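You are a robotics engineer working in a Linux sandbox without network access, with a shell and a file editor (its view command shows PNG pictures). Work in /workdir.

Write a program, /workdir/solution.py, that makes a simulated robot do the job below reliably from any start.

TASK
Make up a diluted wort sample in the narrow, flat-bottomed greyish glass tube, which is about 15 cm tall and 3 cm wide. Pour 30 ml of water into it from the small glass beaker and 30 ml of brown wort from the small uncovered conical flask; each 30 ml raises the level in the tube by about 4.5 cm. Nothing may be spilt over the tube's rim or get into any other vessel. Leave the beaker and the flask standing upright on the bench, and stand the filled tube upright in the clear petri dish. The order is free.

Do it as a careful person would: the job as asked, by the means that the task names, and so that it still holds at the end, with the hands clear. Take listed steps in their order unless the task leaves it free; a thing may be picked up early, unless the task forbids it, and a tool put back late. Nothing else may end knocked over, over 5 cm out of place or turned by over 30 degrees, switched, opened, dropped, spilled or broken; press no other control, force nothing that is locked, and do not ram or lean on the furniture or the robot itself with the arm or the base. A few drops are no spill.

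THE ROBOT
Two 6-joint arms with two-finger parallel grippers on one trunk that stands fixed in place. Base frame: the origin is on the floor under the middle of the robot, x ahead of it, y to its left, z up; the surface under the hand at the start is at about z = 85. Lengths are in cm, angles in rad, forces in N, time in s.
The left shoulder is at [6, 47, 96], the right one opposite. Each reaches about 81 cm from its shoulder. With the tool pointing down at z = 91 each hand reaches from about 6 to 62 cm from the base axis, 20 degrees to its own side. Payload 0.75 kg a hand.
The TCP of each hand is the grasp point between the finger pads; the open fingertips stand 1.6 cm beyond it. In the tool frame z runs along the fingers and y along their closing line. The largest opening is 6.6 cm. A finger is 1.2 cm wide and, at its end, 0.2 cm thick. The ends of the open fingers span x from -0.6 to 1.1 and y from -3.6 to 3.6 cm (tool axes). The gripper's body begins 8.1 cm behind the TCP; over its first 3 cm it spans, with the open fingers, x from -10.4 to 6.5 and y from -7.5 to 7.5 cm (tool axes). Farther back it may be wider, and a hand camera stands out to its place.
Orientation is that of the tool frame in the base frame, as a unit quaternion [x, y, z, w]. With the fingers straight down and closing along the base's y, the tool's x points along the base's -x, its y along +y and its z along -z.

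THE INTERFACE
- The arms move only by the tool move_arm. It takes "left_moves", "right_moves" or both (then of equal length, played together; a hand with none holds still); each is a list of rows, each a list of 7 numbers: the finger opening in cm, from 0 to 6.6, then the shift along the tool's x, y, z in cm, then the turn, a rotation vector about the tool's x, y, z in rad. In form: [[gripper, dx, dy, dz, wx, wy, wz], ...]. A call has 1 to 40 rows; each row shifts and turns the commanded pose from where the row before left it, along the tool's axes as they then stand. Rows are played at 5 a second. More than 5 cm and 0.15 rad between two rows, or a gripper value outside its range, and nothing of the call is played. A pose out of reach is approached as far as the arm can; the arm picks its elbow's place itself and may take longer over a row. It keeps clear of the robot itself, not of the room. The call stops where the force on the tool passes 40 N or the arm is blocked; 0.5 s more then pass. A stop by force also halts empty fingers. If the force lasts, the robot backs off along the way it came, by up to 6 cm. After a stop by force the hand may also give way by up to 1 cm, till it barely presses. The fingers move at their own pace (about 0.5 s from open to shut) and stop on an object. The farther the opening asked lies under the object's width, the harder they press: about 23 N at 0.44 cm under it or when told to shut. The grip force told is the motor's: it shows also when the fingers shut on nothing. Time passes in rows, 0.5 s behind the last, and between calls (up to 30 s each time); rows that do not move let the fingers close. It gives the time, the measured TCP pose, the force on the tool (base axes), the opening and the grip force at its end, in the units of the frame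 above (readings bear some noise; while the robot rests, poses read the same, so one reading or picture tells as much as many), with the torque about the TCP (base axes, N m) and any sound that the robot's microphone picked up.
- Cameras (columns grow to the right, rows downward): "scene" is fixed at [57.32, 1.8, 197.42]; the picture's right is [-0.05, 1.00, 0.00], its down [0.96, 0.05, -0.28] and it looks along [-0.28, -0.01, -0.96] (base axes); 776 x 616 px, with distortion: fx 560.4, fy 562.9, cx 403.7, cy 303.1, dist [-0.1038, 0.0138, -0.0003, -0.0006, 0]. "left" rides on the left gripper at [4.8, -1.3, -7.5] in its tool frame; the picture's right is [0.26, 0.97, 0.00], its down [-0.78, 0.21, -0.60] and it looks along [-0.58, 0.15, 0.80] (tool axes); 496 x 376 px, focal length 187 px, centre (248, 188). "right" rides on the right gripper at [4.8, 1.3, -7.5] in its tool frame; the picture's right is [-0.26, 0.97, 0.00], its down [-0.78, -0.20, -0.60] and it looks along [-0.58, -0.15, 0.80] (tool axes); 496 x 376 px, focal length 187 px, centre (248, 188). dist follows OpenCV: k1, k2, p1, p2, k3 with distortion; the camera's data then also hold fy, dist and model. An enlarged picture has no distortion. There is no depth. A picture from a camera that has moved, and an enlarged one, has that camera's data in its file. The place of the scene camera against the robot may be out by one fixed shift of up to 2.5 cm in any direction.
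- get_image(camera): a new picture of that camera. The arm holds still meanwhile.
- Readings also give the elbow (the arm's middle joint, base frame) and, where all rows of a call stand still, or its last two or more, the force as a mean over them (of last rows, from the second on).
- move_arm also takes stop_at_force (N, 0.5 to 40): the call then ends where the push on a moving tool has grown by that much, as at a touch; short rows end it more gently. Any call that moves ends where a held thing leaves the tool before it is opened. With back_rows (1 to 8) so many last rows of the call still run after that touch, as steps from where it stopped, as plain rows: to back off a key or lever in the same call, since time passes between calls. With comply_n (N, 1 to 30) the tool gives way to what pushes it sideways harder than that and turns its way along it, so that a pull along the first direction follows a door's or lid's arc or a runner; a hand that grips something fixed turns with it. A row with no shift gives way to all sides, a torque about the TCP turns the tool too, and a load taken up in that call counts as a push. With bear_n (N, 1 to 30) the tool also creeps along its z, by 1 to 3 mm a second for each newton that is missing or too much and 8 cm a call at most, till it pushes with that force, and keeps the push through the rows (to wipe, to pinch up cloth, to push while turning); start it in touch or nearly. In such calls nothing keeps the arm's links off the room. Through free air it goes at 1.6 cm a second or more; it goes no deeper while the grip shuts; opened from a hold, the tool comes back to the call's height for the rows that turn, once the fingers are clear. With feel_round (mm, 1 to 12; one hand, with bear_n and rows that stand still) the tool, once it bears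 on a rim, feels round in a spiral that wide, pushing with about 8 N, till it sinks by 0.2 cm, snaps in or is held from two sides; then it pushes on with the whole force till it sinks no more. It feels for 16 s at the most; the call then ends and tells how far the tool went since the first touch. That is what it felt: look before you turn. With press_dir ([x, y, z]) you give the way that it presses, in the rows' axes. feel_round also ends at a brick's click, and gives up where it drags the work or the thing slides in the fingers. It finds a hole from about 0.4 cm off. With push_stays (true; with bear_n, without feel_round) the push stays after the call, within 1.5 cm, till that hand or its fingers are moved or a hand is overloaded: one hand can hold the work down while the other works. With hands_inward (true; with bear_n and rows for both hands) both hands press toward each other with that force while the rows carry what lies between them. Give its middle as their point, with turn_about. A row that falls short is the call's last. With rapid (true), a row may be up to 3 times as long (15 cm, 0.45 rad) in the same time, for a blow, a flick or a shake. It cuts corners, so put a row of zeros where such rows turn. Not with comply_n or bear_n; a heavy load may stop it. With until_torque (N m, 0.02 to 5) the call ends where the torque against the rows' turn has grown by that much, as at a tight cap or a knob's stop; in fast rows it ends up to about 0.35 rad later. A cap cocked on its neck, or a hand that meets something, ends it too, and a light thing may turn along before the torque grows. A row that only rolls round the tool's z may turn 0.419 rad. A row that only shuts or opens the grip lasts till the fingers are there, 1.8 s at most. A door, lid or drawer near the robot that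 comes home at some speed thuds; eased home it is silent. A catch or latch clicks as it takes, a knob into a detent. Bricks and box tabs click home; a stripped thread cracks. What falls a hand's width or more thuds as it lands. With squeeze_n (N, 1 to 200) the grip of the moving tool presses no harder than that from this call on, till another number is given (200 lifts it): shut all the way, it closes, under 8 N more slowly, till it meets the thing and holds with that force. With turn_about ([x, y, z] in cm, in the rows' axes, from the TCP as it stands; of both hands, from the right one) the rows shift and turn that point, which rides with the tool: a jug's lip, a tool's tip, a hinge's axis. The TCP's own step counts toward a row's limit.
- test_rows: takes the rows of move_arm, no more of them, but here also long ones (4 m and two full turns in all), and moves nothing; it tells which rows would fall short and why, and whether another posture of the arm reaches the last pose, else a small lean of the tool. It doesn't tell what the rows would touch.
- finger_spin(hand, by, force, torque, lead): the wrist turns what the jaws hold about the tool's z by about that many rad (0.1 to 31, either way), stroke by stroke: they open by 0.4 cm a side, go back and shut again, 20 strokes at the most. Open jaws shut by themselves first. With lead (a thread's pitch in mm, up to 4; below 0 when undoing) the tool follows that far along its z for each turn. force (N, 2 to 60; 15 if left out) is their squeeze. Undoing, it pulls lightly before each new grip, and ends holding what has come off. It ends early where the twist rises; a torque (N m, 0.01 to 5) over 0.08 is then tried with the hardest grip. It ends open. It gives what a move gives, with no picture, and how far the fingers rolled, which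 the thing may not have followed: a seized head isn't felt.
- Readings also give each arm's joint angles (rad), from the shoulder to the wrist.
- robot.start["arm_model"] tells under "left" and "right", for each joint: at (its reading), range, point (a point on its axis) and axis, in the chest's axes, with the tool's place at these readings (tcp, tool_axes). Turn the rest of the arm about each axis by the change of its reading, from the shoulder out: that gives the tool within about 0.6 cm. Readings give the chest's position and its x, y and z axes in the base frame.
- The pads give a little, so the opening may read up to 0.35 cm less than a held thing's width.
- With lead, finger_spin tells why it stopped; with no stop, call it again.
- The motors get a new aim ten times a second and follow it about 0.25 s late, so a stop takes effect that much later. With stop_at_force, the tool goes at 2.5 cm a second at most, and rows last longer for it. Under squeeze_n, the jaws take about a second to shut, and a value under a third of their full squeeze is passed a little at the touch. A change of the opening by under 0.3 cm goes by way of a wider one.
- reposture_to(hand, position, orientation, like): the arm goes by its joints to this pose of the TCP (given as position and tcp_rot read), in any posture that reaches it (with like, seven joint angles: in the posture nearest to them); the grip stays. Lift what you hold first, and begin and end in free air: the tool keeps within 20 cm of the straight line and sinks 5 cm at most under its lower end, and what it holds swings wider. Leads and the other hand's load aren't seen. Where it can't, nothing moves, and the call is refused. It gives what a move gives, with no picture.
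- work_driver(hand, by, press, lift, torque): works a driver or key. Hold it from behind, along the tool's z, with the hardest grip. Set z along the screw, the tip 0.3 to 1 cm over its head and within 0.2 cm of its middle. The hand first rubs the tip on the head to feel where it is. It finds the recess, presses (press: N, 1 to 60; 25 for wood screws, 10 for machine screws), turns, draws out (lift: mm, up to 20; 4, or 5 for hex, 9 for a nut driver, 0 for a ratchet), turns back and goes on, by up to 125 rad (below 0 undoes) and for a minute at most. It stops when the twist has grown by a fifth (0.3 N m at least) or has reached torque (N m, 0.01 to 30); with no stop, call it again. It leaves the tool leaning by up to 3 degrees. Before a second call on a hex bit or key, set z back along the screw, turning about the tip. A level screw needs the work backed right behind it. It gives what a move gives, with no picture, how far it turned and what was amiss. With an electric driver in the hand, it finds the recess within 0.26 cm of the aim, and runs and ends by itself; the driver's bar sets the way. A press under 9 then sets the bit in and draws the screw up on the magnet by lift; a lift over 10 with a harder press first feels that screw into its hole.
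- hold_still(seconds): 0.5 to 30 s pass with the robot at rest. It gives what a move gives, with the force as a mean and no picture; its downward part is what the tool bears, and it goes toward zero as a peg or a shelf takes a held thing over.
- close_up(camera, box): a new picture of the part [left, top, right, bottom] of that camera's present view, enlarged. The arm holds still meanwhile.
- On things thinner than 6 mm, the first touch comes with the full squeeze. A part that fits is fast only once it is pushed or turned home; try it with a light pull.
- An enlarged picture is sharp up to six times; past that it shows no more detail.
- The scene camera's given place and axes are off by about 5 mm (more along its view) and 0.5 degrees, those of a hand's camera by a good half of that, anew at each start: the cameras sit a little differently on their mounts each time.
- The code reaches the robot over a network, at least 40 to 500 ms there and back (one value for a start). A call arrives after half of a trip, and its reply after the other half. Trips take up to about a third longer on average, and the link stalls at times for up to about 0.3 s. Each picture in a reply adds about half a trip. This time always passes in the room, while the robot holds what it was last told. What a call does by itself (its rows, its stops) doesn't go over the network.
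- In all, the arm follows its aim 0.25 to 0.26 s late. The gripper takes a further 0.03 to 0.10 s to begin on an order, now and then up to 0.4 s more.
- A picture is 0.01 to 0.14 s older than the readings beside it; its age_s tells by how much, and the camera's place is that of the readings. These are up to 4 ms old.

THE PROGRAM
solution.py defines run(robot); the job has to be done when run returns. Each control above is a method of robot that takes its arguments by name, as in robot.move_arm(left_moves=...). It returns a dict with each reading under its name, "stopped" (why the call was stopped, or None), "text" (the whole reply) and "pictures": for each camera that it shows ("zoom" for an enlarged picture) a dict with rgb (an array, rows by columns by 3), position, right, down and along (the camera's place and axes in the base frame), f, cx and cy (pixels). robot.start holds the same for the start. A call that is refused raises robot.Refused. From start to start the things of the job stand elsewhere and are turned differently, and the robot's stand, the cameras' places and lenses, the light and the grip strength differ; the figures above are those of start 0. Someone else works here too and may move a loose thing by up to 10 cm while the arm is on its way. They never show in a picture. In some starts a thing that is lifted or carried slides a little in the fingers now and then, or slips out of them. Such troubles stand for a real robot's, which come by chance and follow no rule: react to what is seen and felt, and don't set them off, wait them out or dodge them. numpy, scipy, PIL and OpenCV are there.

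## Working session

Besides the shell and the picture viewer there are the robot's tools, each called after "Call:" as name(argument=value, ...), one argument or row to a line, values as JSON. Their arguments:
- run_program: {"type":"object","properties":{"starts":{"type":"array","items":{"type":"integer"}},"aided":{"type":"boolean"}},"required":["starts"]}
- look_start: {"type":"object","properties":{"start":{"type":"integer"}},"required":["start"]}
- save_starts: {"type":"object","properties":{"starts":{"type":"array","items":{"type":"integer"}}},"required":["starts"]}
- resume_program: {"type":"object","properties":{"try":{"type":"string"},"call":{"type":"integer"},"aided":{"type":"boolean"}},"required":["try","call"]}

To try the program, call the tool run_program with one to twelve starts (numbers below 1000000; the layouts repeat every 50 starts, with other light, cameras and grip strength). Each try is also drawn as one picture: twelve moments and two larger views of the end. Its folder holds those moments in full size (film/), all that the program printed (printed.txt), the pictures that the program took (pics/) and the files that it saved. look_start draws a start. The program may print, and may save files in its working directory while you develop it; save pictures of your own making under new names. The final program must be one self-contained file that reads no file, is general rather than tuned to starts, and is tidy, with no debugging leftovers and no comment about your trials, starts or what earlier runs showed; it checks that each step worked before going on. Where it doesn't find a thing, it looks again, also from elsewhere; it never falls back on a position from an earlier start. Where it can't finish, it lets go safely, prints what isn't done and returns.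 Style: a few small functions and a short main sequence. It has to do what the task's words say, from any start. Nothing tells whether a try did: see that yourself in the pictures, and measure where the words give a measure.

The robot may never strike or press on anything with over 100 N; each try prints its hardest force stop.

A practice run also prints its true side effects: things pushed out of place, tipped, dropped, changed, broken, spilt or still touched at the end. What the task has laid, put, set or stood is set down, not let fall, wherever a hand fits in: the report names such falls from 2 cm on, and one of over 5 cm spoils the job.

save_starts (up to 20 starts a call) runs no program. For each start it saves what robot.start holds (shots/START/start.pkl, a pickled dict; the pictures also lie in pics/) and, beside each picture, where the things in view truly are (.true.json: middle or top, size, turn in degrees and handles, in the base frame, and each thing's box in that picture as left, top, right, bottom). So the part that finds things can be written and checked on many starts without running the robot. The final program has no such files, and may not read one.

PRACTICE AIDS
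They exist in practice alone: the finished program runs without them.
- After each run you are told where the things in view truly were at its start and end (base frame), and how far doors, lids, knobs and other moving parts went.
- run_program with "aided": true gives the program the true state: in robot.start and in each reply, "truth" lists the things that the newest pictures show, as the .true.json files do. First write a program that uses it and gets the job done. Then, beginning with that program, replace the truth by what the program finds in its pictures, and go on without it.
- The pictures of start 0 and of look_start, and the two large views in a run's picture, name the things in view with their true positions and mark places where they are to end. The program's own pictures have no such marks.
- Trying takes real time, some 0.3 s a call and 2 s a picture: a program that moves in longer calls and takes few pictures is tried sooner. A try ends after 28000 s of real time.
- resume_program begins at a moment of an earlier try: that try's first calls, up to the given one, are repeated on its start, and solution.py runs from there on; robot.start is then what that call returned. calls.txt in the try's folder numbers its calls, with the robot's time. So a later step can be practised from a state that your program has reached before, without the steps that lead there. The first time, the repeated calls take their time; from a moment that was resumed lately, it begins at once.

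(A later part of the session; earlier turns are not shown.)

View /workdir/m.png

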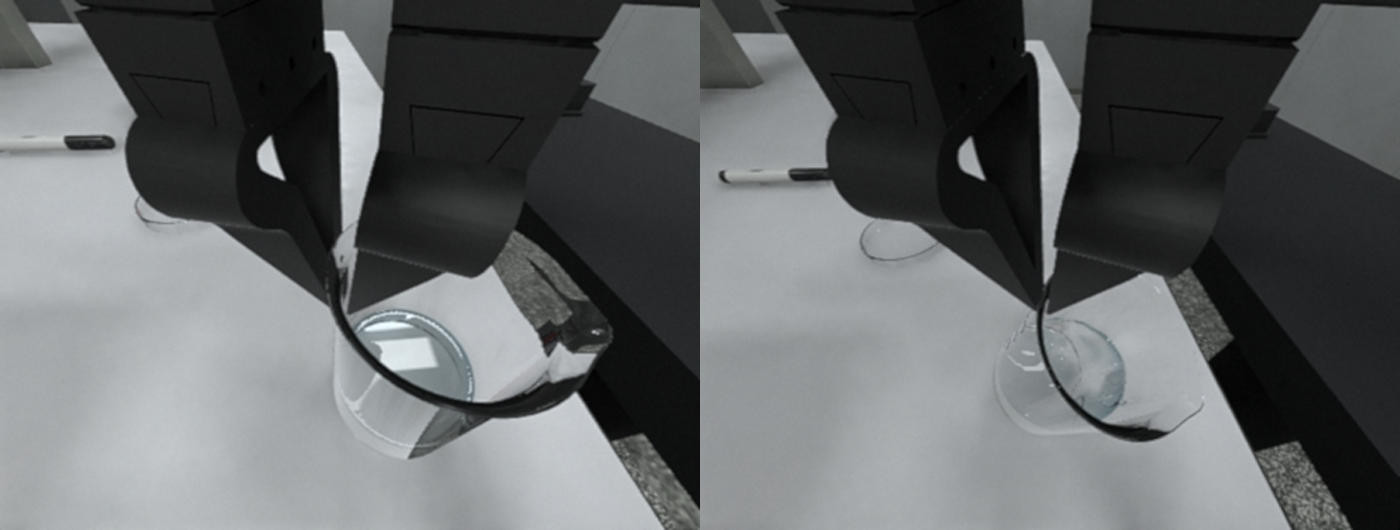

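```bash
cd /workdir && wc -l main.py && sed -n 1,420p main.py
```

```text
1194 main.py
"""Make up a diluted wort sample in the glass tube and stand it in the petri dish.

The arms are first calibrated against the scene camera. The tube is then stood where
both arms reach it. One hand pours while the other hand's camera watches lip and level.
The wort goes in first, so that its colour shows the level of both pours.

Lengths are in cm and angles in rad; poses are 4 x 4 matrices and pixels complex numbers.
A *stance* is [x, y, z, heading, tilt] of a vessel's lip; a *route* is a list of stances.
"""
from dataclasses import dataclass
from functools import cached_property

import cv2
import numpy as np
from numpy import pi, radians
from numpy.linalg import inv, norm
from scipy.interpolate import interp1d
from scipy.optimize import least_squares
from scipy.spatial.transform import Rotation

BENCH = 85.0
BULK_TOP = BENCH + 21           # bulky unknown things on the bench are taken to reach this high,
CLUTTER_TOP = BENCH + 9         # and small ones this high
LIFT = 17.0                     # a carried vessel passes over the other glassware
PORTION = 4.5                   # 30 ml raise the level in the tube by this much
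SHORTFALL = 0.3                 # a pour that is short by more than this is topped up
TUBE_FLOOR = 0.3                # thickness of its glass bottom
FLOW_LAG = 3.0                  # seconds by which the level follows the tilt
AFTERFLOW = 0.65                # how far the level goes on rising once a trickle is ended
THROW = 0.5                     # how far a stream moves on between lip and mouth
SCALE = np.arange(-1, 14, 0.05)                             # heights at which the tube's wall is read

UPPER_ARM, FOREARM, WRIST = 30.59, 30.0, 19.97
STRETCHED = 0.9                 # with the elbow bent less, the joints' friction can read as a large force
JOINT_RANGE = np.array([[-2.0, -1.2, 0.25, -2.95, 0.15, -2.95], [2.0, 1.4, 2.8, 2.95, 2.2, 2.95]])
FRICTION = radians([0.12, 0.95, 0.42, 0.3, 0.22, 0.25])     # each joint trails its command by this much
SAG = radians([0, 0.9, 0, 0, 0, 0])
FINGER = np.array([[x, y, z] for xs, thick, z in (((-0.12, 0.82), 0.05, 1.6), ((-2.0, 1.8), 2.2, -3.4))
                   for x in xs for y in (3.25, 3.3 + thick)])
HAND = np.array([[x, s * y, z, r] for x, y, z, r in (                     # balls: x, y, z, radius
    (0.3, 3.5, 1.0, 0.7), (0.2, 3.9, -2, 1.3), (0.4, 4.0, -5, 2.0), (0.4, 5.0, -9, 3.1))
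    for s in (1, -1)] + [[0.4, 0, -9, 3.1], [4.3, 0, -9, 2.8], [-8, 0, -9, 3.6],
                         [0, 0, -14, 4], [0, 0, -20, 4]])
UP = np.array([0.0, 0.0, 1.0])
rng = np.random.default_rng(0)


class Mishap(Exception):
    """A step did not work; it is undone and tried again."""


@dataclass(eq=False)
class Glass:
    """A round glass thing: its shape, how it is held and poured, and where it was last seen."""
    name: str
    profile: tuple              # (radius, height) from foot to rim
    rings: tuple                # the circles that show from above
    grip_at: tuple = (0, 0)     # (radius, height) of the grasp point
    grip_width: tuple = (0, 0)  # range of the opening when it is held
    pitch: tuple = (0, 0)       # range of the fingers' slope
    reach: float = 0            # how far from its shoulder an arm handles it with ease
    lip: float = 0              # radius of the point that it pours over
    onset: float = 0            # tilt at which it is expected to begin to pour
    fall: float = 0             # height of its lip over the tube's mouth while it pours
    gain: float = 0             # rise of the level in the tube per rad of further tilt
    foot: np.ndarray = None
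    spout: float = None
    doubted: np.ndarray = None  # a place where it could not be seen with the hand over it

    @property
    def radius(self):
        return max(r for r, _ in self.profile)

    @property
    def height(self):
        return self.profile[-1][1]


# ---------------------------------------------------------------- geometry

def vec(*parts):
    return np.stack(np.broadcast_arrays(*parts), -1).astype(float)


def unit(v):
    return v / (norm(v, axis=-1, keepdims=True) + 1e-9)


def wrap(angle):
    return (angle + pi) % (2 * pi) - pi


def polar(radius, angle, height=0):
    return vec(radius * np.cos(angle), radius * np.sin(angle), height)


def circle(radius, height, n=16):
    return polar(radius, np.arange(n) * 2 * pi / n, height)


def pose(position=(0, 0, 0), a=0, b=0, c=0, axes="ZYZ"):
    """Pose from a position and three Euler angles; arrays give arrays of poses."""
    angles = vec(a, b, c)
    shape = angles.shape[:-1]
    T = np.tile(np.eye(4), np.broadcast_shapes(np.shape(position)[:-1], shape) + (1, 1))
    T[..., :3, :3] = Rotation.from_euler(axes, angles.reshape(-1, 3)).as_matrix().reshape(shape + (3, 3))
    T[..., :3, 3] = position
    return T


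def nudge(x, pivot):
    """A small shift x[:3] and turn x[3:] about a pivot."""
    return pose(x[..., :3] + pivot, x[..., 3], x[..., 4], x[..., 5], "XYZ") @ pose(-pivot)


def lip_pose(stance):
    return pose(stance[..., :3], stance[..., 3], stance[..., 4])


def placed(T, points):
    return points[..., :3] @ np.swapaxes(T[..., :3, :3], -1, -2) + T[..., None, :3, 3]


def blend(a, b, n):
    """n steps from a to b that start and end gently."""
    t = np.arange(1, n + 1)[:, None] / n
    return a + (b - a) * t * t * (3 - 2 * t)


def row_counts(poses):
    """How many rows it takes from each pose to the next at full speed."""
    steps = inv(poses[:-1]) @ poses[1:]
    return np.maximum(norm(steps[:, :3, 3], axis=1) / 3, Rotation.from_matrix(steps[:, :3, :3]).magnitude() / 0.11)


def maximise(score, low, high, n=1500, rounds=7):
    """Random search that narrows in on its best samples. Gives the best one and its score."""
    low, high = np.asarray(low, float), np.asarray(high, float)
    x = rng.uniform(low, high, (n, len(low)))
    for i in range(rounds):
        scores = score(x)
        best = x[np.argsort(-scores)[:15]]
        spread = (high - low) * 0.1 * 0.65 ** i
        x = np.r_[best, np.clip(rng.normal(np.repeat(best, 15, 0), spread), low, high)]
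    return best[0], scores.max()


def comfort(margins):
    """0 where all margins are 1 or more, and the lower the tighter they are."""
    return -(np.minimum(np.subtract(margins, 1), 0) ** 2).sum(0)


def sight_gap(eye, targets, centres, radii):
    """By how much the lines of sight from eye to the targets miss a set of balls."""
    ray = (targets - eye)[..., :, None, :]
    to = (centres - eye)[..., None, :, :]
    t = np.clip((to * ray).sum(-1) / (ray * ray).sum(-1), 0, 1)
    return (norm(to - t[..., None] * ray, axis=-1) - radii).min((-1, -2))


# ---------------------------------------------------------------- pictures

def lookup(image, pixels):
    rows, columns = image.shape[:2]
    return image[np.clip(pixels.imag, 0, rows - 1).astype(int), np.clip(pixels.real, 0, columns - 1).astype(int)]


def framed(image):
    """The image with a border of zeros, which is what lookup then gives outside it."""
    return np.pad(image[1:-1, 1:-1], 1)


def blots(mask, size):
    """The parts of a mask that are at least so many pixels wide, with a margin round them."""
    return cv2.dilate(cv2.morphologyEx(mask.astype(np.uint8), cv2.MORPH_OPEN, np.ones((size, size))), np.ones((9, 9)))


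def fill_hull(image, pixels):
    corners = (16 * vec(pixels.real, pixels.imag)).astype(np.int32)
    return cv2.fillConvexPoly(image, cv2.convexHull(corners), 1, shift=4)


class Picture:
    def __init__(self, data, correction):
        self.rgb, self.data = data["rgb"], data
        camera = pose(data["position"])
        camera[:3, :3] = np.c_[data["right"], data["down"], data["along"]]
        camera = correction @ camera
        self.eye, self.axes = camera[:3, 3], camera[:3, :3]
        self._edges = {}

    def pixels(self, points):
        x, y, z = np.moveaxis((points - self.eye) @ self.axes, -1, 0)
        x, y, d = x / np.maximum(z, 0.1), y / np.maximum(z, 0.1), self.data
        k1, k2 = d.get("dist", (0, 0))[:2]
        r2 = x * x + y * y
        bend = 1 + r2 * (k1 + k2 * r2)
        return d["cx"] + d["f"] * x * bend + 1j * (d["cy"] + d.get("fy", d["f"]) * y * bend)

    def scale(self, point):
        """Pixels per cm at a point."""
        return self.data["f"] / ((point - self.eye) @ self.axes[:, 2])

    def read(self, image, points):
        return lookup(image, self.pixels(points))

    def gradient(self, blur):
        grey = cv2.GaussianBlur(np.log(self.rgb.mean(2, dtype=np.float32) + 30), (0, 0), blur)
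        return (cv2.Scharr(grey, -1, 1, 0) + 1j * cv2.Scharr(grey, -1, 0, 1)) / 32

    def edges(self, blur):
        """Doubled edge directions, of length near 1 on any edge that stands out of the grain."""
        if blur not in self._edges:
            g = self.gradient(0.8)
            e = -g * g / (abs(g) ** 2 + (3 * np.percentile(abs(g), 30) + 0.002) ** 2)
            e = cv2.GaussianBlur(e.real, (0, 0), blur) + 1j * cv2.GaussianBlur(e.imag, (0, 0), blur)
            self._edges[blur] = framed(e)
        return self._edges[blur]

    @cached_property
    def bench(self):
        """Mask of the bare bench: the largest bright region without edges."""
        grey = cv2.cvtColor(self.rgb, cv2.COLOR_RGB2GRAY)
        plain = (abs(self.gradient(1.2)) < 0.016) & (grey > 0.8 * cv2.threshold(grey, 0, 1, cv2.THRESH_OTSU)[0])
        plain = cv2.morphologyEx(plain.astype(np.uint8), cv2.MORPH_OPEN, np.ones((7, 7)))
        labels = cv2.connectedComponents(plain, connectivity=4)[1]
        return (labels == np.bincount(labels.ravel(), plain.ravel()).argmax()).astype(np.uint8)

    @cached_property
    def tint(self):
        """Log colour relative to the bench's."""
        colour = np.log(cv2.GaussianBlur(self.rgb.astype(np.float32), (0, 0), 1) + 10)
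        return colour - np.median(colour[self.bench > 0], 0)

    @cached_property
    def black(self):
        """1 where the picture is as dark as the robot."""
        value = self.rgb.max(2)
        return np.clip(2.5 - 4 * (value / max(np.percentile(value, 90), 1)), 0, 1).astype(np.float32)

    @cached_property
    def shown(self):
        """0 where the robot is in the way."""
        return framed(1 - blots(self.black > 0.5, 21))


def contours(rings, walls, foot, axis, eye, n):
    """Circles and side outlines of a round thing as seen from eye, for many feet and axes."""
    foot, axis = foot[..., None, :], axis[..., None, :]
    rise = ((eye - foot) * axis).sum(-1, keepdims=True)
    out = eye - foot - rise * axis
    u, v = unit(out), np.cross(axis, unit(out))
    t = np.linspace(0, 1, n + 1)[:, None]
    curves = [(r, h, 2 * pi * t) for r, h in rings]
    for (r0, h0), (r1, h1) in zip(walls, walls[1:]):
        if h1 - h0 > 2:
            r = r0 + (r1 - r0) * (rise - h0) / (h1 - h0)
            graze = np.arccos(np.clip(r / norm(out, axis=-1, keepdims=True), -1, 1))
            curves += [(r0 + (r1 - r0) * t[::3], h0 + (h1 - h0) * t[::3], a) for a in (graze, -graze)]
    return [foot + h * axis + r * (np.cos(a) * u + np.sin(a) * v) for r, h, a in curves]


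def agreement(picture, curves, blur, masked=False):
    """How well curves in space follow the picture's edges: about 0 by chance, 1 at best."""
    total = seen = whole = 0
    for curve in curves:
        pixels = picture.pixels(curve)
        along, pixels = pixels[..., 2:] - pixels[..., :-2], pixels[..., 1:-1]
        length = abs(along) + 1e-6
        shown = lookup(picture.shown, pixels) if masked else 1
        total += (shown * (lookup(picture.edges(blur), pixels) * np.conj(along ** 2)).real / length).sum(-1)
        seen += (shown * length).sum(-1)
        whole += length.sum(-1)
    return total / np.maximum(seen, 0.5 * whole)


def standing_match(picture, glass, feet, blur, n=60, masked=False):
    walls = glass.profile if glass.name == "tube" or picture.eye[2] < BENCH + 50 else ()
    return agreement(picture, contours(glass.rings, walls, feet, UP, picture.eye, n), blur, masked)


def likely_feet(picture, glass, others):
    """The three places on the bench where a wide picture looks most like the thing."""
    feet = vec(*np.mgrid[22:82:0.3, -60:80:0.3], BENCH).reshape(-1, 3)
    near_bench = cv2.dilate(picture.bench, np.ones((71, 71)))
    feet = feet[picture.read(framed(near_bench), feet) > 0]
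    for other in others:
        feet = feet[norm(feet - other.foot, axis=1) > other.radius + glass.radius - 1]

    def share(mask, radius, height):
        return picture.read(mask, feet[:, None] + circle(radius, height, 12)).mean(1)

    red, green, blue = np.moveaxis(picture.tint, -1, 0)
    warm = red - blue
    if glass.name == "flask":
        colour = share((warm > 0.3) & (green - blue > 0.12), 2.8, 3) - share(warm > 0.3, 5.2, 2)
    elif glass.name == "beaker":
        colour = share((warm < -0.04) & (warm > -0.3) & (green > -0.7), 1.8, 2.5)
    elif glass.name == "tube":
        colour = share((warm > -0.1) & (green < -0.1) & (green > -0.9), 1.0, 7)
    else:
        colour = share((abs(warm) < 0.1) & (green > -0.35), 3.2, 0)
    free = np.minimum(share(picture.bench, glass.radius + 2.5, glass.height / 2), 0.6)
    scores = standing_match(picture, glass, feet, 1.0, 24) + 0.5 * (colour + free)
    for _ in range(3):
        if scores.max(initial=0) > 0.7:
            foot = feet[scores.argmax()]
            scores[norm(feet - foot, axis=1) < 3] = 0
            yield foot


def fit_standing(picture, glass, near, width, depth=0.0):
    """The foot and the score of the best match for the thing standing upright near that place."""
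    reach = (width, width, depth)
    foot, score = maximise(lambda feet: standing_match(picture, glass, feet, 2.0, masked=True),
                           near - reach, near + reach, int(2000 * width))
    log("fit", glass.name, foot, round(score, 2))
    return foot, score


def fit_held(pictures, glass, body):
    """The true pose of a vessel that is held at about the pose body."""
    pivot = vec(-glass.grip_at[0], 0, glass.grip_at[1])
    reach = np.array([1.4, 1.5, 1.5, 0.3, 0.1, 0])
    rim, rest = (glass.rings[-1:], ()), (glass.profile[:1], glass.profile)

    def match(x, blur):
        T = body @ nudge(x, pivot)
        views = [agreement(picture, contours(*part, T[:, :3, 3], T[:, :3, 2], picture.eye, 48), blur)
                 for picture in pictures for part in (rim, rest)]
        return np.mean(views, 0) * (1 - 0.1 * ((x[:, :5] / reach[:5]) ** 2).sum(1))

    rough, _ = maximise(lambda x: match(x, 5.0), -reach, reach, 4000)
    near, far = (maximise(lambda x: match(x, 2.0), x0 - reach / 3, x0 + reach / 3) for x0 in (0 * rough, rough))
    x, score = far if far[1] > 1.15 * near[1] else near
    log("heldfit", x[:3], np.degrees(x[3:5]), round(float(near[1]), 2), round(float(far[1]), 2))
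    return body @ nudge(x, pivot) if score > 0.22 else body


def fit_outline(picture, wall, outward):
    """The plane through the eye that grazes a glass wall, as its outward normal.
    Of the wall's several parallel edges, the outline is the one with none beyond it."""
    def line(shifts):
        return wall + outward * np.linspace(*shifts.T, len(wall), axis=-1)[..., None]

    def match(shifts):
        return sum(weight * agreement(picture, [line(shifts + beyond)], 0.5)
                   for beyond, weight in ((-0.08, 0.3), (0, 1), (0.08, -0.5), (0.15, -0.5)))

    shifts, _ = maximise(match, (-1, -0.5), (1, 0.5), 5000)
    normal = np.cross(*line(shifts)[[0, -1]] - picture.eye)
    return unit(normal * (normal @ outward[0]))


def fit_swung(picture, tube, body):
    """The true pose of a tube that may have swung in the fingers, from its outlines as their own camera sees them."""
    pivot = tube.grip_at[1] * UP
    walls, wider = (contours((), ((r, 4), (r, 12)), body[:3, 3], body[:3, 2], picture.eye, 360)
                    for r in (tube.radius, tube.radius + 0.1))
    normals = np.array([fit_outline(picture, a, 10 * (b - a)) for a, b in zip(walls, wider)]) @ body[:3, :3]
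    eye, axis = (picture.eye - body[:3, 3]) @ body[:3, :3], np.cross(*normals)
    shift = np.linalg.solve(normals[:, :2], normals @ (eye - pivot) - tube.radius)
    x = np.r_[shift, 0, np.arctan(vec(-axis[1], axis[0], 0) / axis[2])]
    log("swung", x[:2], np.degrees(x[3:5]), 0)
    return body @ nudge(x, pivot) if all(abs(x) <= (0.6, 1.8, 0, 0.45, 0.1, 0)) else body


def beaker_rim(spout, angles):
    """Points of the beaker's rim, at angles from its spout."""
    return polar(3.8 + 0.48 * np.exp(-(angles / 0.21) ** 2), spout + angles, 9.5)


def find_spout(picture, foot):
    headings = radians(np.arange(360.0))[:, None]
    rims = foot + beaker_rim(headings, np.linspace(-0.25, 0.25, 21))
    return headings[agreement(picture, [rims], 2.0).argmax(), 0]


def find_fingertips(picture, tool, tips):
    """Pixels of two points inside the open fingers, by matching their outlines; None if unclear."""
    scale, pixels, costs = picture.scale(tool[:3, 3]), picture.pixels(placed(tool, tips)), []
    half, reach = int(1.4 * scale), np.arange(-int(5.5 * scale), int(5.5 * scale))
    shifts = reach + 1j * reach[:, None]
    for side, pixel in zip((1, -1), pixels):
        corner = pixel - half * (1 + 1j)
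        shape = fill_hull(np.zeros((2 * half, 2 * half), np.float32),
                          picture.pixels(placed(tool, FINGER * (1, side, 1))) - corner)
        cost = cv2.matchTemplate(picture.black, shape, cv2.TM_SQDIFF) / shape.sum()
        costs.append(lookup(np.pad(cost, 1, constant_values=9), corner + shifts))
    slack = np.ones((int(scale), int(scale)))
    best = [(cost + cv2.erode(other, slack)).argmin() for cost, other in zip(costs, costs[::-1])]
    log("tips", [round(float(cost.flat[i]), 2) for cost, i in zip(costs, best)])
    if max(cost.flat[i] for cost, i in zip(costs, best)) < 0.2:
        return pixels + shifts.flat[best]


# ---------------------------------------------------------------- arms

class Arm:
    """One arm, moved by its true joint angles: the readings plus the calibrated offsets."""

    def __init__(self, lab, name, side):
        self.lab, self.name, self.side = lab, name, side
        self.shoulder = np.array([6.0, 47.0 * side, 96.0])
        self.offsets = np.zeros(6)
        self.lead = -SAG                # how far the command is set off to make up for load
        self.sense = np.zeros(6)        # which way each joint last moved
        self.opening = 6.6
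        self.command = self.reading
        self.goal = self.aim = self.joints(self.reading)
        self.lens = (inv(self.reading) @ np.r_[lab.robot.start["pictures"][name]["position"], 1])[:3]

    def forward(self, q):
        q = np.moveaxis(q, -1, 0)
        return (pose(self.shoulder, q[0], q[1]) @ pose(UPPER_ARM * UP, 0, q[2])
                @ pose(FOREARM * UP, *q[3:]) @ pose(WRIST * UP))

    def joints(self, tool):
        wrist = tool[..., :3, 3] - WRIST * tool[..., :3, 2] - self.shoulder
        span = norm(wrist, axis=-1)
```

```bash
cd /workdir && sed -n 420,830p main.py
```

```text
        span = norm(wrist, axis=-1)
        elbow = np.arccos(np.clip((span ** 2 - UPPER_ARM ** 2 - FOREARM ** 2) / (2 * UPPER_ARM * FOREARM), -1, 1))
        turn = np.arctan2(wrist[..., 1], wrist[..., 0])
        lean = np.arccos(wrist[..., 2] / span) - np.arcsin(FOREARM * np.sin(elbow) / span)
        rest = np.swapaxes(pose(a=turn, b=lean + elbow)[..., :3, :3], -1, -2) @ tool[..., :3, :3]
        return vec(turn, lean, elbow, np.arctan2(rest[..., 1, 2], rest[..., 0, 2]),
                   np.arccos(np.clip(rest[..., 2, 2], -1, 1)), np.arctan2(rest[..., 2, 1], -rest[..., 2, 0]))

    def ease(self, tool):
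        """1 or more for a pose well within reach, below 0 for one out of reach."""
        q = self.joints(tool)
        span = norm(tool[..., :3, 3] - WRIST * tool[..., :3, 2] - self.shoulder, axis=-1)
        room = np.minimum(q - JOINT_RANGE[0], JOINT_RANGE[1] - q).min(-1)
        return np.min([room / 0.25, q[..., 2] / STRETCHED, UPPER_ARM + FOREARM - span], 0)

    def bearing(self, point):
        return np.arctan2(point[1] - self.shoulder[1], point[0] - self.shoulder[0])

    def distance(self, points):
        return norm((points - self.shoulder)[..., :2], axis=-1)

    @property
    def reading(self):
        T = pose(self.lab.state[self.name + "_position"])
        T[:3, :3] = Rotation.from_quat(self.lab.state[self.name + "_tcp_rot"]).as_matrix()
        return T

    @property
    def tool(self):
        return self.forward(self.joints(self.reading) + self.offsets)

    @property
    def width(self):
        return self.lab.state[self.name + "_grip_width"]

    def motor_angles(self, q):
        """What to command for the joints to reach q."""
        self.sense = np.clip(self.sense + (q + self.lead - self.aim) / 0.004, -1, 1)
        self.aim = q + self.lead
        return self.aim - self.offsets + FRICTION * self.sense

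    def send(self, path, **options):
        """Go through a list of joint angles, one a row or, where they lie far apart, in more."""
        angles = np.array([self.joints(self.command), *map(self.motor_angles, path)])
        counts = (row_counts(self.forward(angles)) / 1.3).astype(int) + 2
        poses = self.forward(np.concatenate([np.linspace(*leg)[1:] for leg in zip(angles, angles[1:], counts)]))
        for part in np.split(poses, range(40, len(poses), 40)):
            steps = inv(np.r_[[self.command], part[:-1]]) @ part
            rows = np.c_[np.full(len(part), self.opening), steps[:, :3, 3],
                         Rotation.from_matrix(steps[:, :3, :3]).as_rotvec()]
            reply = self.lab.state = self.lab.robot.move_arm(**{self.name + "_moves": rows.tolist()}, **options)
            self.command, self.goal = part[-1], path[-1]
            if reply["stopped"] or "out of reach" in reply["text"]:
                self.command, self.goal, self.lead = self.reading, self.joints(self.tool), -SAG
                raise Mishap(reply["stopped"] or f"the {self.name} hand fell short")

    def play(self, path):
        """Like send, but going on gently after a stop that the joints' own friction may have caused."""
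        path = np.r_[np.linspace(self.goal, path[0], int(abs(path[0] - self.goal).max() / 0.03) + 2)[1:-1], path]
        try:
            self.send(path)
        except Mishap as why:
            if self.goal[2] > STRETCHED or "force" not in str(why):
                raise
            self.inch(path[norm(path - self.goal, axis=1).argmin():])

    def inch(self, path):
        """While the arm is stretched, move shoulder and elbow in turn, so that their friction does not add up."""
        log("INCH", self.goal)
        for i, q in enumerate(path):
            if self.goal[2] > STRETCHED:
                return self.play(path[i:])
            for still in 2 - np.argsort((q - self.goal)[1:3]):
                self.sense[still], self.aim = 0, self.goal + self.lead
                self.send([self.goal, *blend(self.goal, np.where(np.arange(6) == still, self.goal, q), 3)])

    def safest_way(self, end):
        """Joint angles from here to the end, arched as much as it takes to pass over the bench."""
        t = np.linspace(0, 1, 21)[:, None]
        arches = np.arange(0, 1, 0.1)[:, None, None]
        ways = self.goal + t * (end - self.goal) - arches * np.sin(pi * t) * (0, 1, 0, 0, 0, 0)
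        ahead = UPPER_ARM * np.sin(ways[..., 1]) + FOREARM * np.sin(ways[..., 1] + ways[..., 2])
        usable = ahead.min(1) >= min(10, ahead[0].min())            # the wrist stays off the shoulder's axis
        hand, other = placed(self.forward(ways), HAND), placed(self.lab.other(self).tool, HAND)
        apart = (norm(hand[..., None, :] - other, axis=-1) - HAND[:, 3:] - HAND[:, 3]).min((-1, -2))
        margins = [((hand[..., 2] - HAND[:, 3]).min(-1) - BULK_TOP) / 5, apart / 4,
                   (ways[..., 1] - JOINT_RANGE[0, 1]) / 0.1]
        return ways[np.where(usable, comfort(margins).sum(1) - 0.1 * arches.ravel(), -np.inf).argmax()]

    def swing(self, tool):
        """Move the empty hand through free air."""
        self.goal, self.lead = self.goal + self.lead + SAG, -SAG
        way = self.safest_way(self.joints(tool))
        rows = np.r_[0, np.cumsum(row_counts(self.forward(way)) + 1e-3)]
        self.play(interp1d(rows / rows[-1], way, axis=0)(blend(0, 1, int(1.5 * rows[-1]) + 2).ravel()))

    def rest(self):
        """Before a pause, ask for no more than where the joints are, so that the hand does not creep up."""
        self.sense, self.aim = np.zeros(6), self.joints(self.tool) - SAG
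        self.send([self.aim - self.lead])

    def settle(self):
        """Take the present error into the lead, till the hand is at its goal."""
        for _ in range(5):
            self.lead = np.clip(self.lead + 0.6 * (self.goal - self.joints(self.tool)), -0.04, 0.04)
            if norm((self.forward(self.goal) - self.tool)[:3, 3]) < 0.2:
                break
            self.play([self.goal])

    def set_jaws(self, *openings, **options):
        for self.opening in openings:
            self.send([self.goal] * 3, **options)

    def park(self):
        home = pose((14, 25 * self.side, 118), -1.2 * self.side, pi)
        if not np.allclose(self.goal, self.joints(home)):
            self.swing(home)


# ---------------------------------------------------------------- the bench

class Lab:
    """The robot and what it knows of the bench."""

    def __init__(self, robot):
        self.robot, self.state = robot, robot.start
        self.arms = [Arm(self, "left", 1), Arm(self, "right", -1)]
        self.scene_correction = np.eye(4)
        self.wide = {}                  # each camera's last whole picture
        self.clutter = self.room = None
        self.carrier = None             # the hand that is at work on a vessel
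        self.level = TUBE_FLOOR         # of the liquid in the tube
        self.targets = {}               # the level that each vessel is to fill it to
        self.flask = Glass("flask", ((3.5, 0), (4.1, 1.5), (1.62, 10.7), (1.62, 13.7), (1.85, 14.2)),
                           ((4.1, 1.2), (1.82, 14.1)), grip_at=(0, 12.1), grip_width=(2.9, 3.9), pitch=(0.17, 0.33),
                           reach=68, lip=1.85, onset=radians(84.5), fall=1.6, gain=86)
        self.beaker = Glass("beaker", ((3.4, 0), (3.4, 8.8), (3.8, 9.5)),
                            ((3.38, 8.8), (3.8, 9.5)), grip_at=(3.3, 8.0), grip_width=(0.13, 0.9), pitch=(1.0, pi - 1.0),
                            reach=54, lip=4.25, onset=radians(69), fall=0.9, gain=30)
        self.dish = Glass("dish", ((4.4, 0), (4.4, 1.4)), ((4.33, 1.4),))
        self.tube = Glass("tube", ((1.56, 0), (1.56, 15)), ((1.56, 0), (1.56, 15)),
                          grip_at=(0, 11.2), grip_width=(2.5, 3.4), pitch=(0.17, 1.0))
        self.things = [self.flask, self.beaker, self.dish, self.tube]

    def other(self, arm):
        return self.arms[arm is self.arms[0]]

    def nearer_arm(self, glass):
        return min(self.arms, key=lambda arm: arm.distance(glass.foot))

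    def correction(self, camera):
        return next((arm.tool @ inv(arm.reading) for arm in self.arms if arm.name == camera), self.scene_correction)

    def wait(self, seconds):
        self.state = self.robot.hold_still(seconds=seconds)

    def look(self, camera):
        data = self.robot.get_image(camera=camera)["pictures"][camera]
        self.wide[camera] = Picture(data, self.correction(camera))
        return self.wide[camera]

    def zoom(self, camera, point, radius):
        """A close-up of what lies within radius of a point; the camera stands as at its last look."""
        wide = self.wide[camera]
        size = np.array(wide.rgb.shape[1::-1])
        half = size * np.clip(radius * wide.scale(point) / size[1], 1 / 12, 1 / 2)
        pixel = wide.pixels(point)
        middle = np.clip((pixel.real, pixel.imag), half, size - half)
        reply = self.robot.close_up(camera=camera, box=np.r_[middle - half, middle + half].tolist())
        return Picture(reply["pictures"]["zoom"], self.correction(camera))

    def confirm(self, glass, near, within, least=0.37):
        """Whether a close-up from above shows the thing standing near that place; if so, note exactly where."""
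        picture = self.zoom("scene", near + UP * glass.height / 2, 7 + within)
        foot, score = fit_standing(picture, glass, near, within + 2)
        halves = np.arange(8)[:, None] * pi / 4 + np.linspace(0, pi, 31)
        all_round = agreement(picture, [foot + polar(r, halves, h) for r, h in glass.rings], 2.0).min() > 0.12
        found = score > least and all_round and norm(foot - near) < within
        if found:
            glass.foot = foot
            glass.spout = find_spout(picture, foot) if glass is self.beaker else None
        return found

    def check_place(self, glass, arm):
        """With the arm's hand over it, make sure that a thing still stands where it was found."""
        if glass.doubted is not None and norm(glass.doubted - glass.foot) < 0.8:
            return
        for camera, depth, slack in (("scene", 0, 0.8), (arm.name, 0.7, 1.6)):
            self.look(camera)
            picture = self.zoom(camera, glass.foot + UP * glass.height / 2, 10)
            foot, score = fit_standing(picture, glass, glass.foot, 1.5 + depth, depth)
            if norm(foot - glass.foot) < slack * min((score - 0.2) / 0.12, 1):
                return
        glass.doubted = glass.foot
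        raise Mishap(f"the {glass.name} is not seen where it was")

    def search(self, things, wide, width):
        """Try where each thing last stood, then the likely places in a wide picture. Gives those not found."""
        missing = []
        for glass in things:
            if glass.foot is None or not self.confirm(glass, glass.foot, 2.5, 0.29):
                others = [other for other in self.things[:min(self.things.index(glass), 2)] if other not in missing]
                if not any(self.confirm(glass, foot, width) for foot in likely_feet(wide, glass, others)):
                    missing.append(glass)
        return missing

    def clear_hands(self):
        if self.carrier:
            self.carrier.finish()
        for arm in self.arms:
            arm.park()

    def survey(self):
        """Find all four things, if need be with hints from the hands' cameras, and map the rest."""
        self.clear_hands()
        missing = self.search(self.things, self.look("scene"), 3)
        for arm, turn in [(arm, turn) for turn in (0.8, 0.3, -0.3) for arm in self.arms]:
            if missing:
                arm.swing(pose(arm.shoulder + polar(30, -turn * arm.side, 24), -turn * arm.side, pi - 0.15))
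                wide = self.look(arm.name)
                arm.park()
                missing = self.search(missing, wide, 7)
        if missing:
            raise Mishap("not seen standing on the bench: " + ", ".join(glass.name for glass in missing))
        self.map_clutter()
        log("survey", [(g.name, g.foot[:2] - self.robot.truth[g.name]["centre"][:2] if g.name in self.robot.truth else g.foot[:2]) for g in self.things])

    def map_clutter(self):
        """Distances in the scene picture to unknown things of each height, and to those or the bench's edge."""
        wide = self.wide["scene"]

        def depth_in(mask):
            return cv2.distanceTransform(mask.astype(np.uint8), cv2.DIST_L2, 5) / wide.scale(vec(45, 10, BENCH))

        grid = vec(*np.mgrid[15:100:0.5, -90:100:2], BENCH).reshape(-1, 3)
        front = np.percentile(grid[wide.read(framed(wide.bench), grid) > 0, 0], 1)
        top = fill_hull(np.zeros_like(wide.bench), wide.pixels(grid[grid[:, 0] > front + 1]))
        ware = np.zeros_like(top)
        for glass in self.things:
            fill_hull(ware, wide.pixels(glass.foot + np.concatenate([circle(r + 0.7, h) for r, h in glass.profile])))
        free = cv2.morphologyEx(wide.bench | ware, cv2.MORPH_CLOSE, np.ones((11, 11)))
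        free &= 1 - blots(wide.black > 0.5 + ware, 7)
        taken = top & (1 - free)
        distance = depth_in(1 - taken) - depth_in(taken) + 1
        self.clutter = {CLUTTER_TOP: distance, BULK_TOP: np.maximum(distance, depth_in(distance > -3.7) - 6.5)}
        self.room = depth_in(top & free)

    def clearance(self, centres, radii, ignore=()):
        """The least gap between a set of balls and what stands on the bench. A ball is free if
        bare bench shows behind it or, with room to spare for knobs that overhang, under it."""
        behind, under = (self.wide["scene"].pixels(points) for points in (centres, centres * (1, 1, 0) + BENCH * UP))
        z, spare = centres[..., 2], np.maximum(1.8 - radii, 0)
        gap = np.minimum(*(np.max([lookup(distance, behind), lookup(distance, under) - spare, z - top], 0)
                           for top, distance in self.clutter.items()))
        for glass in self.things:
            if glass not in (*ignore, self.dish) and glass.foot is not None:
                radius, height = np.transpose(glass.profile)
                beside = norm((centres - glass.foot)[..., :2], axis=-1) - np.interp(z - BENCH, height, radius)
                gap = np.minimum(gap, np.maximum(beside, z - BENCH - glass.height))
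        return (gap - radii).min(-1)


# ---------------------------------------------------------------- calibration

TIPS = np.array([[0.35, 3.5, 0.8], [0.35, -3.5, 0.8]])


def showing_poses(lab, arm):
    """Poses as unlike each other as can be that show the fingertips against something light."""
    wide = lab.wide["scene"]
    x, y, z, yaw, pitch, roll = rng.uniform((30, -10, 112, -1, -0.3, -1), (50, 28, 135, 1, 0.8, 1), (6000, 6)).T
    y = y * arm.side
    tools = pose(vec(x, y, z), arm.bearing((x, y)) + yaw, pi / 2 + pitch, roll)
    hand, tips = placed(tools, HAND), placed(tools, TIPS)
    light = wide.read(cv2.blur(framed(1 - wide.black), (35, 35)), tips).min(1)
    tools = tools[(arm.ease(tools) > 1) & ((hand[..., 2] - HAND[:, 3]).min(1) > BULK_TOP + 4)
                  & (light > 0.97) & (sight_gap(wide.eye, tips, hand[:, 6:], HAND[6:, 3]) > 1.5)]
    postures = arm.joints(tools) * (2, 3, 2, 0.6, 1.5, 0.3)
    novelty = norm(postures - postures.mean(0), axis=1) + 9
    for _ in range(min(16, len(tools))):
        i = novelty.argmax()
        novelty = np.minimum(novelty, norm(postures - postures[i], axis=1))
        yield tools[i]


def calibrate(lab):
    """Fit the offsets of all joints and the scene camera's true place to pictures of the fingertips."""
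    eye, sightings = lab.look("scene").eye, []
    for arm in lab.arms:
        found = []
        for tool in showing_poses(lab, arm):
            arm.swing(tool)
            picture = lab.zoom("scene", arm.tool[:3, 3], 9)
            pixels = find_fingertips(picture, arm.tool, TIPS)
            if pixels is not None:
                found.append((arm, arm.joints(arm.reading), picture, pixels))
            if len(found) == 8:
                break
        arm.park()
        if len(found) < 5:
            raise Mishap(f"the {arm.name} fingertips were not seen")
        sightings += found

    def misfit(x):
        errors = [x / np.r_[[1.3] * 3, [0.006] * 3, [0.02, 0.02, 0.02, 0.05, 0.05, 0.05] * 2]]
        for arm, q, picture, pixels in sightings:
            offsets = x[6:].reshape(2, 6)[lab.arms.index(arm)]
            tips = placed(inv(nudge(x[:6], eye)) @ arm.forward(q + offsets), TIPS)
            error = (picture.pixels(tips) - pixels) / picture.scale(tips[0]) / 0.07
            errors += [error.real, error.imag]
        return np.concatenate(errors)

    x = least_squares(misfit, np.zeros(18), loss="soft_l1", f_scale=2).x
    log("calib", x[:3], np.degrees(x[3:]), (0.07 * misfit(x)[18:]).std().round(3))
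    lab.scene_correction = nudge(x[:6], eye)
    lab.arms[0].offsets, lab.arms[1].offsets = x[6:].reshape(2, 6)


# ---------------------------------------------------------------- planning

def standing(glass, foot, heading, lift=0):
    """Stance of an upright vessel on or over the bench."""
    return vec(*np.moveaxis(foot + polar(glass.lip, heading, glass.height + lift), -1, 0), heading, 0)


def pouring(tube, glass, heading, lift):
    """Stances that bring a vessel from behind the tube to the end of a pour."""
    return [vec(*np.moveaxis(tube.foot + polar(-back, heading, tube.height + rise), -1, 0), heading, tilt)
            for back, rise, tilt in ((4, lift + 1, 0.63 * glass.onset), (THROW, glass.fall + 1.5, glass.onset - 0.23),
                                     (THROW, glass.fall, glass.onset + 0.21))]


def body_pose(glass):
    """Pose of a vessel's foot in the frame of its lip."""
    return pose((-glass.lip, 0, -glass.height))


def grasp_pose(glass, yaw, pitch):
    """Pose of the tool in the frame of the lip."""
    return body_pose(glass) @ pose((-glass.grip_at[0], 0, glass.grip_at[1]), yaw, pi / 2 + pitch)


def plan(lab, glass, place=None):
    """Choose arm, grasp and route to stand a vessel at a place or, with no place, to pour from it.
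    While pouring, neither the vessel nor the hand may hide the tube from the other arm."""
    radii, heights = np.transpose(glass.profile)
    h = np.linspace(radii[0] / 2, glass.height - radii[-1] / 2, 5)
    ball_radii = np.r_[HAND[:, 3], 1.1 * np.interp(h, heights, radii)]

    def build(yaw, x):
        pitch, start, turn, lift, end_lift, *aside = x.T
        route = [standing(glass, glass.foot, start, height) for height in (0, lift)]
        if place is None:
            route += pouring(lab.tube, glass, start + turn, end_lift)
        else:
            route += [standing(glass, place + vec(*aside, 0), start + turn, height) for height in (end_lift, 0)]
        return grasp_pose(glass, yaw, pitch), np.array(route)

    def margins(arm, yaw, x):
        grasp, route = build(yaw, x)
        found = []
        for leg, (a, b) in enumerate(zip(route, route[1:])):
            lips = lip_pose(np.linspace(a, b, 12 if leg == 1 else 3))
            tools = lips @ grasp
            balls = np.concatenate([placed(tools, HAND), placed(lips @ body_pose(glass), np.outer(h, UP))], -2)
            gap = lab.clearance(balls, ball_radii, [glass, lab.tube] if leg > 1 and place is None else [glass])
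            jump = abs(np.diff(arm.joints(tools), axis=0)).max((0, 2))
            found += [np.minimum(arm.ease(tools).min(0), 3 - 2 * jump), gap.min(0) / 2.5]
        return np.array(found)

    def merit(arm, yaw, x):
        pitch, start, turn, lift, end_lift, *aside = x.T
        away = start + turn - (lab.other(arm).bearing(lab.tube.foot) if place is None else arm.bearing(place))
        hiding = [np.cos(away) - 0.2, (place is None) * (-2 * np.cos(pitch) * np.sin(yaw) * np.sin(away) - 0.4)]
        flaws = [1.3 * (pitch - np.mean(glass.pitch)), 0.4 * np.hypot(*aside), *np.maximum(hiding, 0)]
        return comfort(margins(arm, yaw, x)) - np.square(flaws).sum(0) + 0.005 * (lift + end_lift) - 0.02 * abs(turn)

    spout, leeway = (0, pi) if glass.spout is None else (glass.spout, 0 if place is None else 2.4)
    low, high = np.transpose([glass.pitch, (spout - leeway, spout + leeway), (-3.6, 3.6),
                              (5.5, LIFT), (5.5, LIFT), (-0.8, 0.8), (-0.8, 0.8)])
    options = [(arm, yaw, *maximise(lambda x: merit(arm, yaw, x), low, high))
               for arm in lab.arms for yaw in (pi / 2, -pi / 2)]
    arm, yaw, x, _ = max(options, key=lambda option: option[3])
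    log("plan", glass.name, arm.name, int(np.sign(yaw)), x, round(_, 2), margins(arm, yaw, x[None])[:, 0])
    return Carrier(lab, arm, glass, *build(yaw, x), margins(arm, yaw, x[None]).min())


def watching_pose(lab, pourer):
    """A pose of the free hand whose camera sees the whole tube and the pouring lip, and its least margin."""
    arm, foot, heading = lab.other(pourer.arm), lab.tube.foot, pourer.route[-1][3]
    busy = placed(lip_pose(pourer.route[2:]) @ pourer.grasp, HAND).reshape(-1, 3)
    radii = np.tile(HAND[:, 3], len(pourer.route) - 2)

    def build(x):
        azimuth, distance, height, pitch = x.T
        lens = foot + polar(distance, heading + azimuth, height)
        return pose(lens, heading + azimuth + pi - 0.2 * arm.side, pi / 2 + pitch) @ pose(-arm.lens)

    def margins(x):
        tools = build(x)
        hand, lens = placed(tools, HAND), placed(tools, arm.lens[None])
        apart = (norm(hand[:, :, None] - busy, axis=-1) - HAND[:, 3:] - radii).min((1, 2))
        sight = sight_gap(lens, foot + np.outer(range(14), UP), busy[-2 * len(HAND):], radii[-2 * len(HAND):])
        ray = foot + (lens - foot) * np.linspace(0.15, 0.6, 8)[:, None]
        return np.array([arm.ease(tools), (apart - 2) / 4, sight - 0.8, lab.clearance(hand, HAND[:, 3]) / 3,
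                         lab.clearance(ray, 0, [lab.tube, lab.dish, pourer.glass]) / 2.5])

    def merit(x):
        foot_cut_off = np.maximum(np.arctan2(x[:, 2], x[:, 1]) - x[:, 3] - 0.07, 0)
        return 2 * comfort(margins(x)) - 5 * foot_cut_off - norm((abs(x) - (1.0, 21, 30, 1.0)) * (0.6, 0.04, 0.04, 1), axis=1)
```

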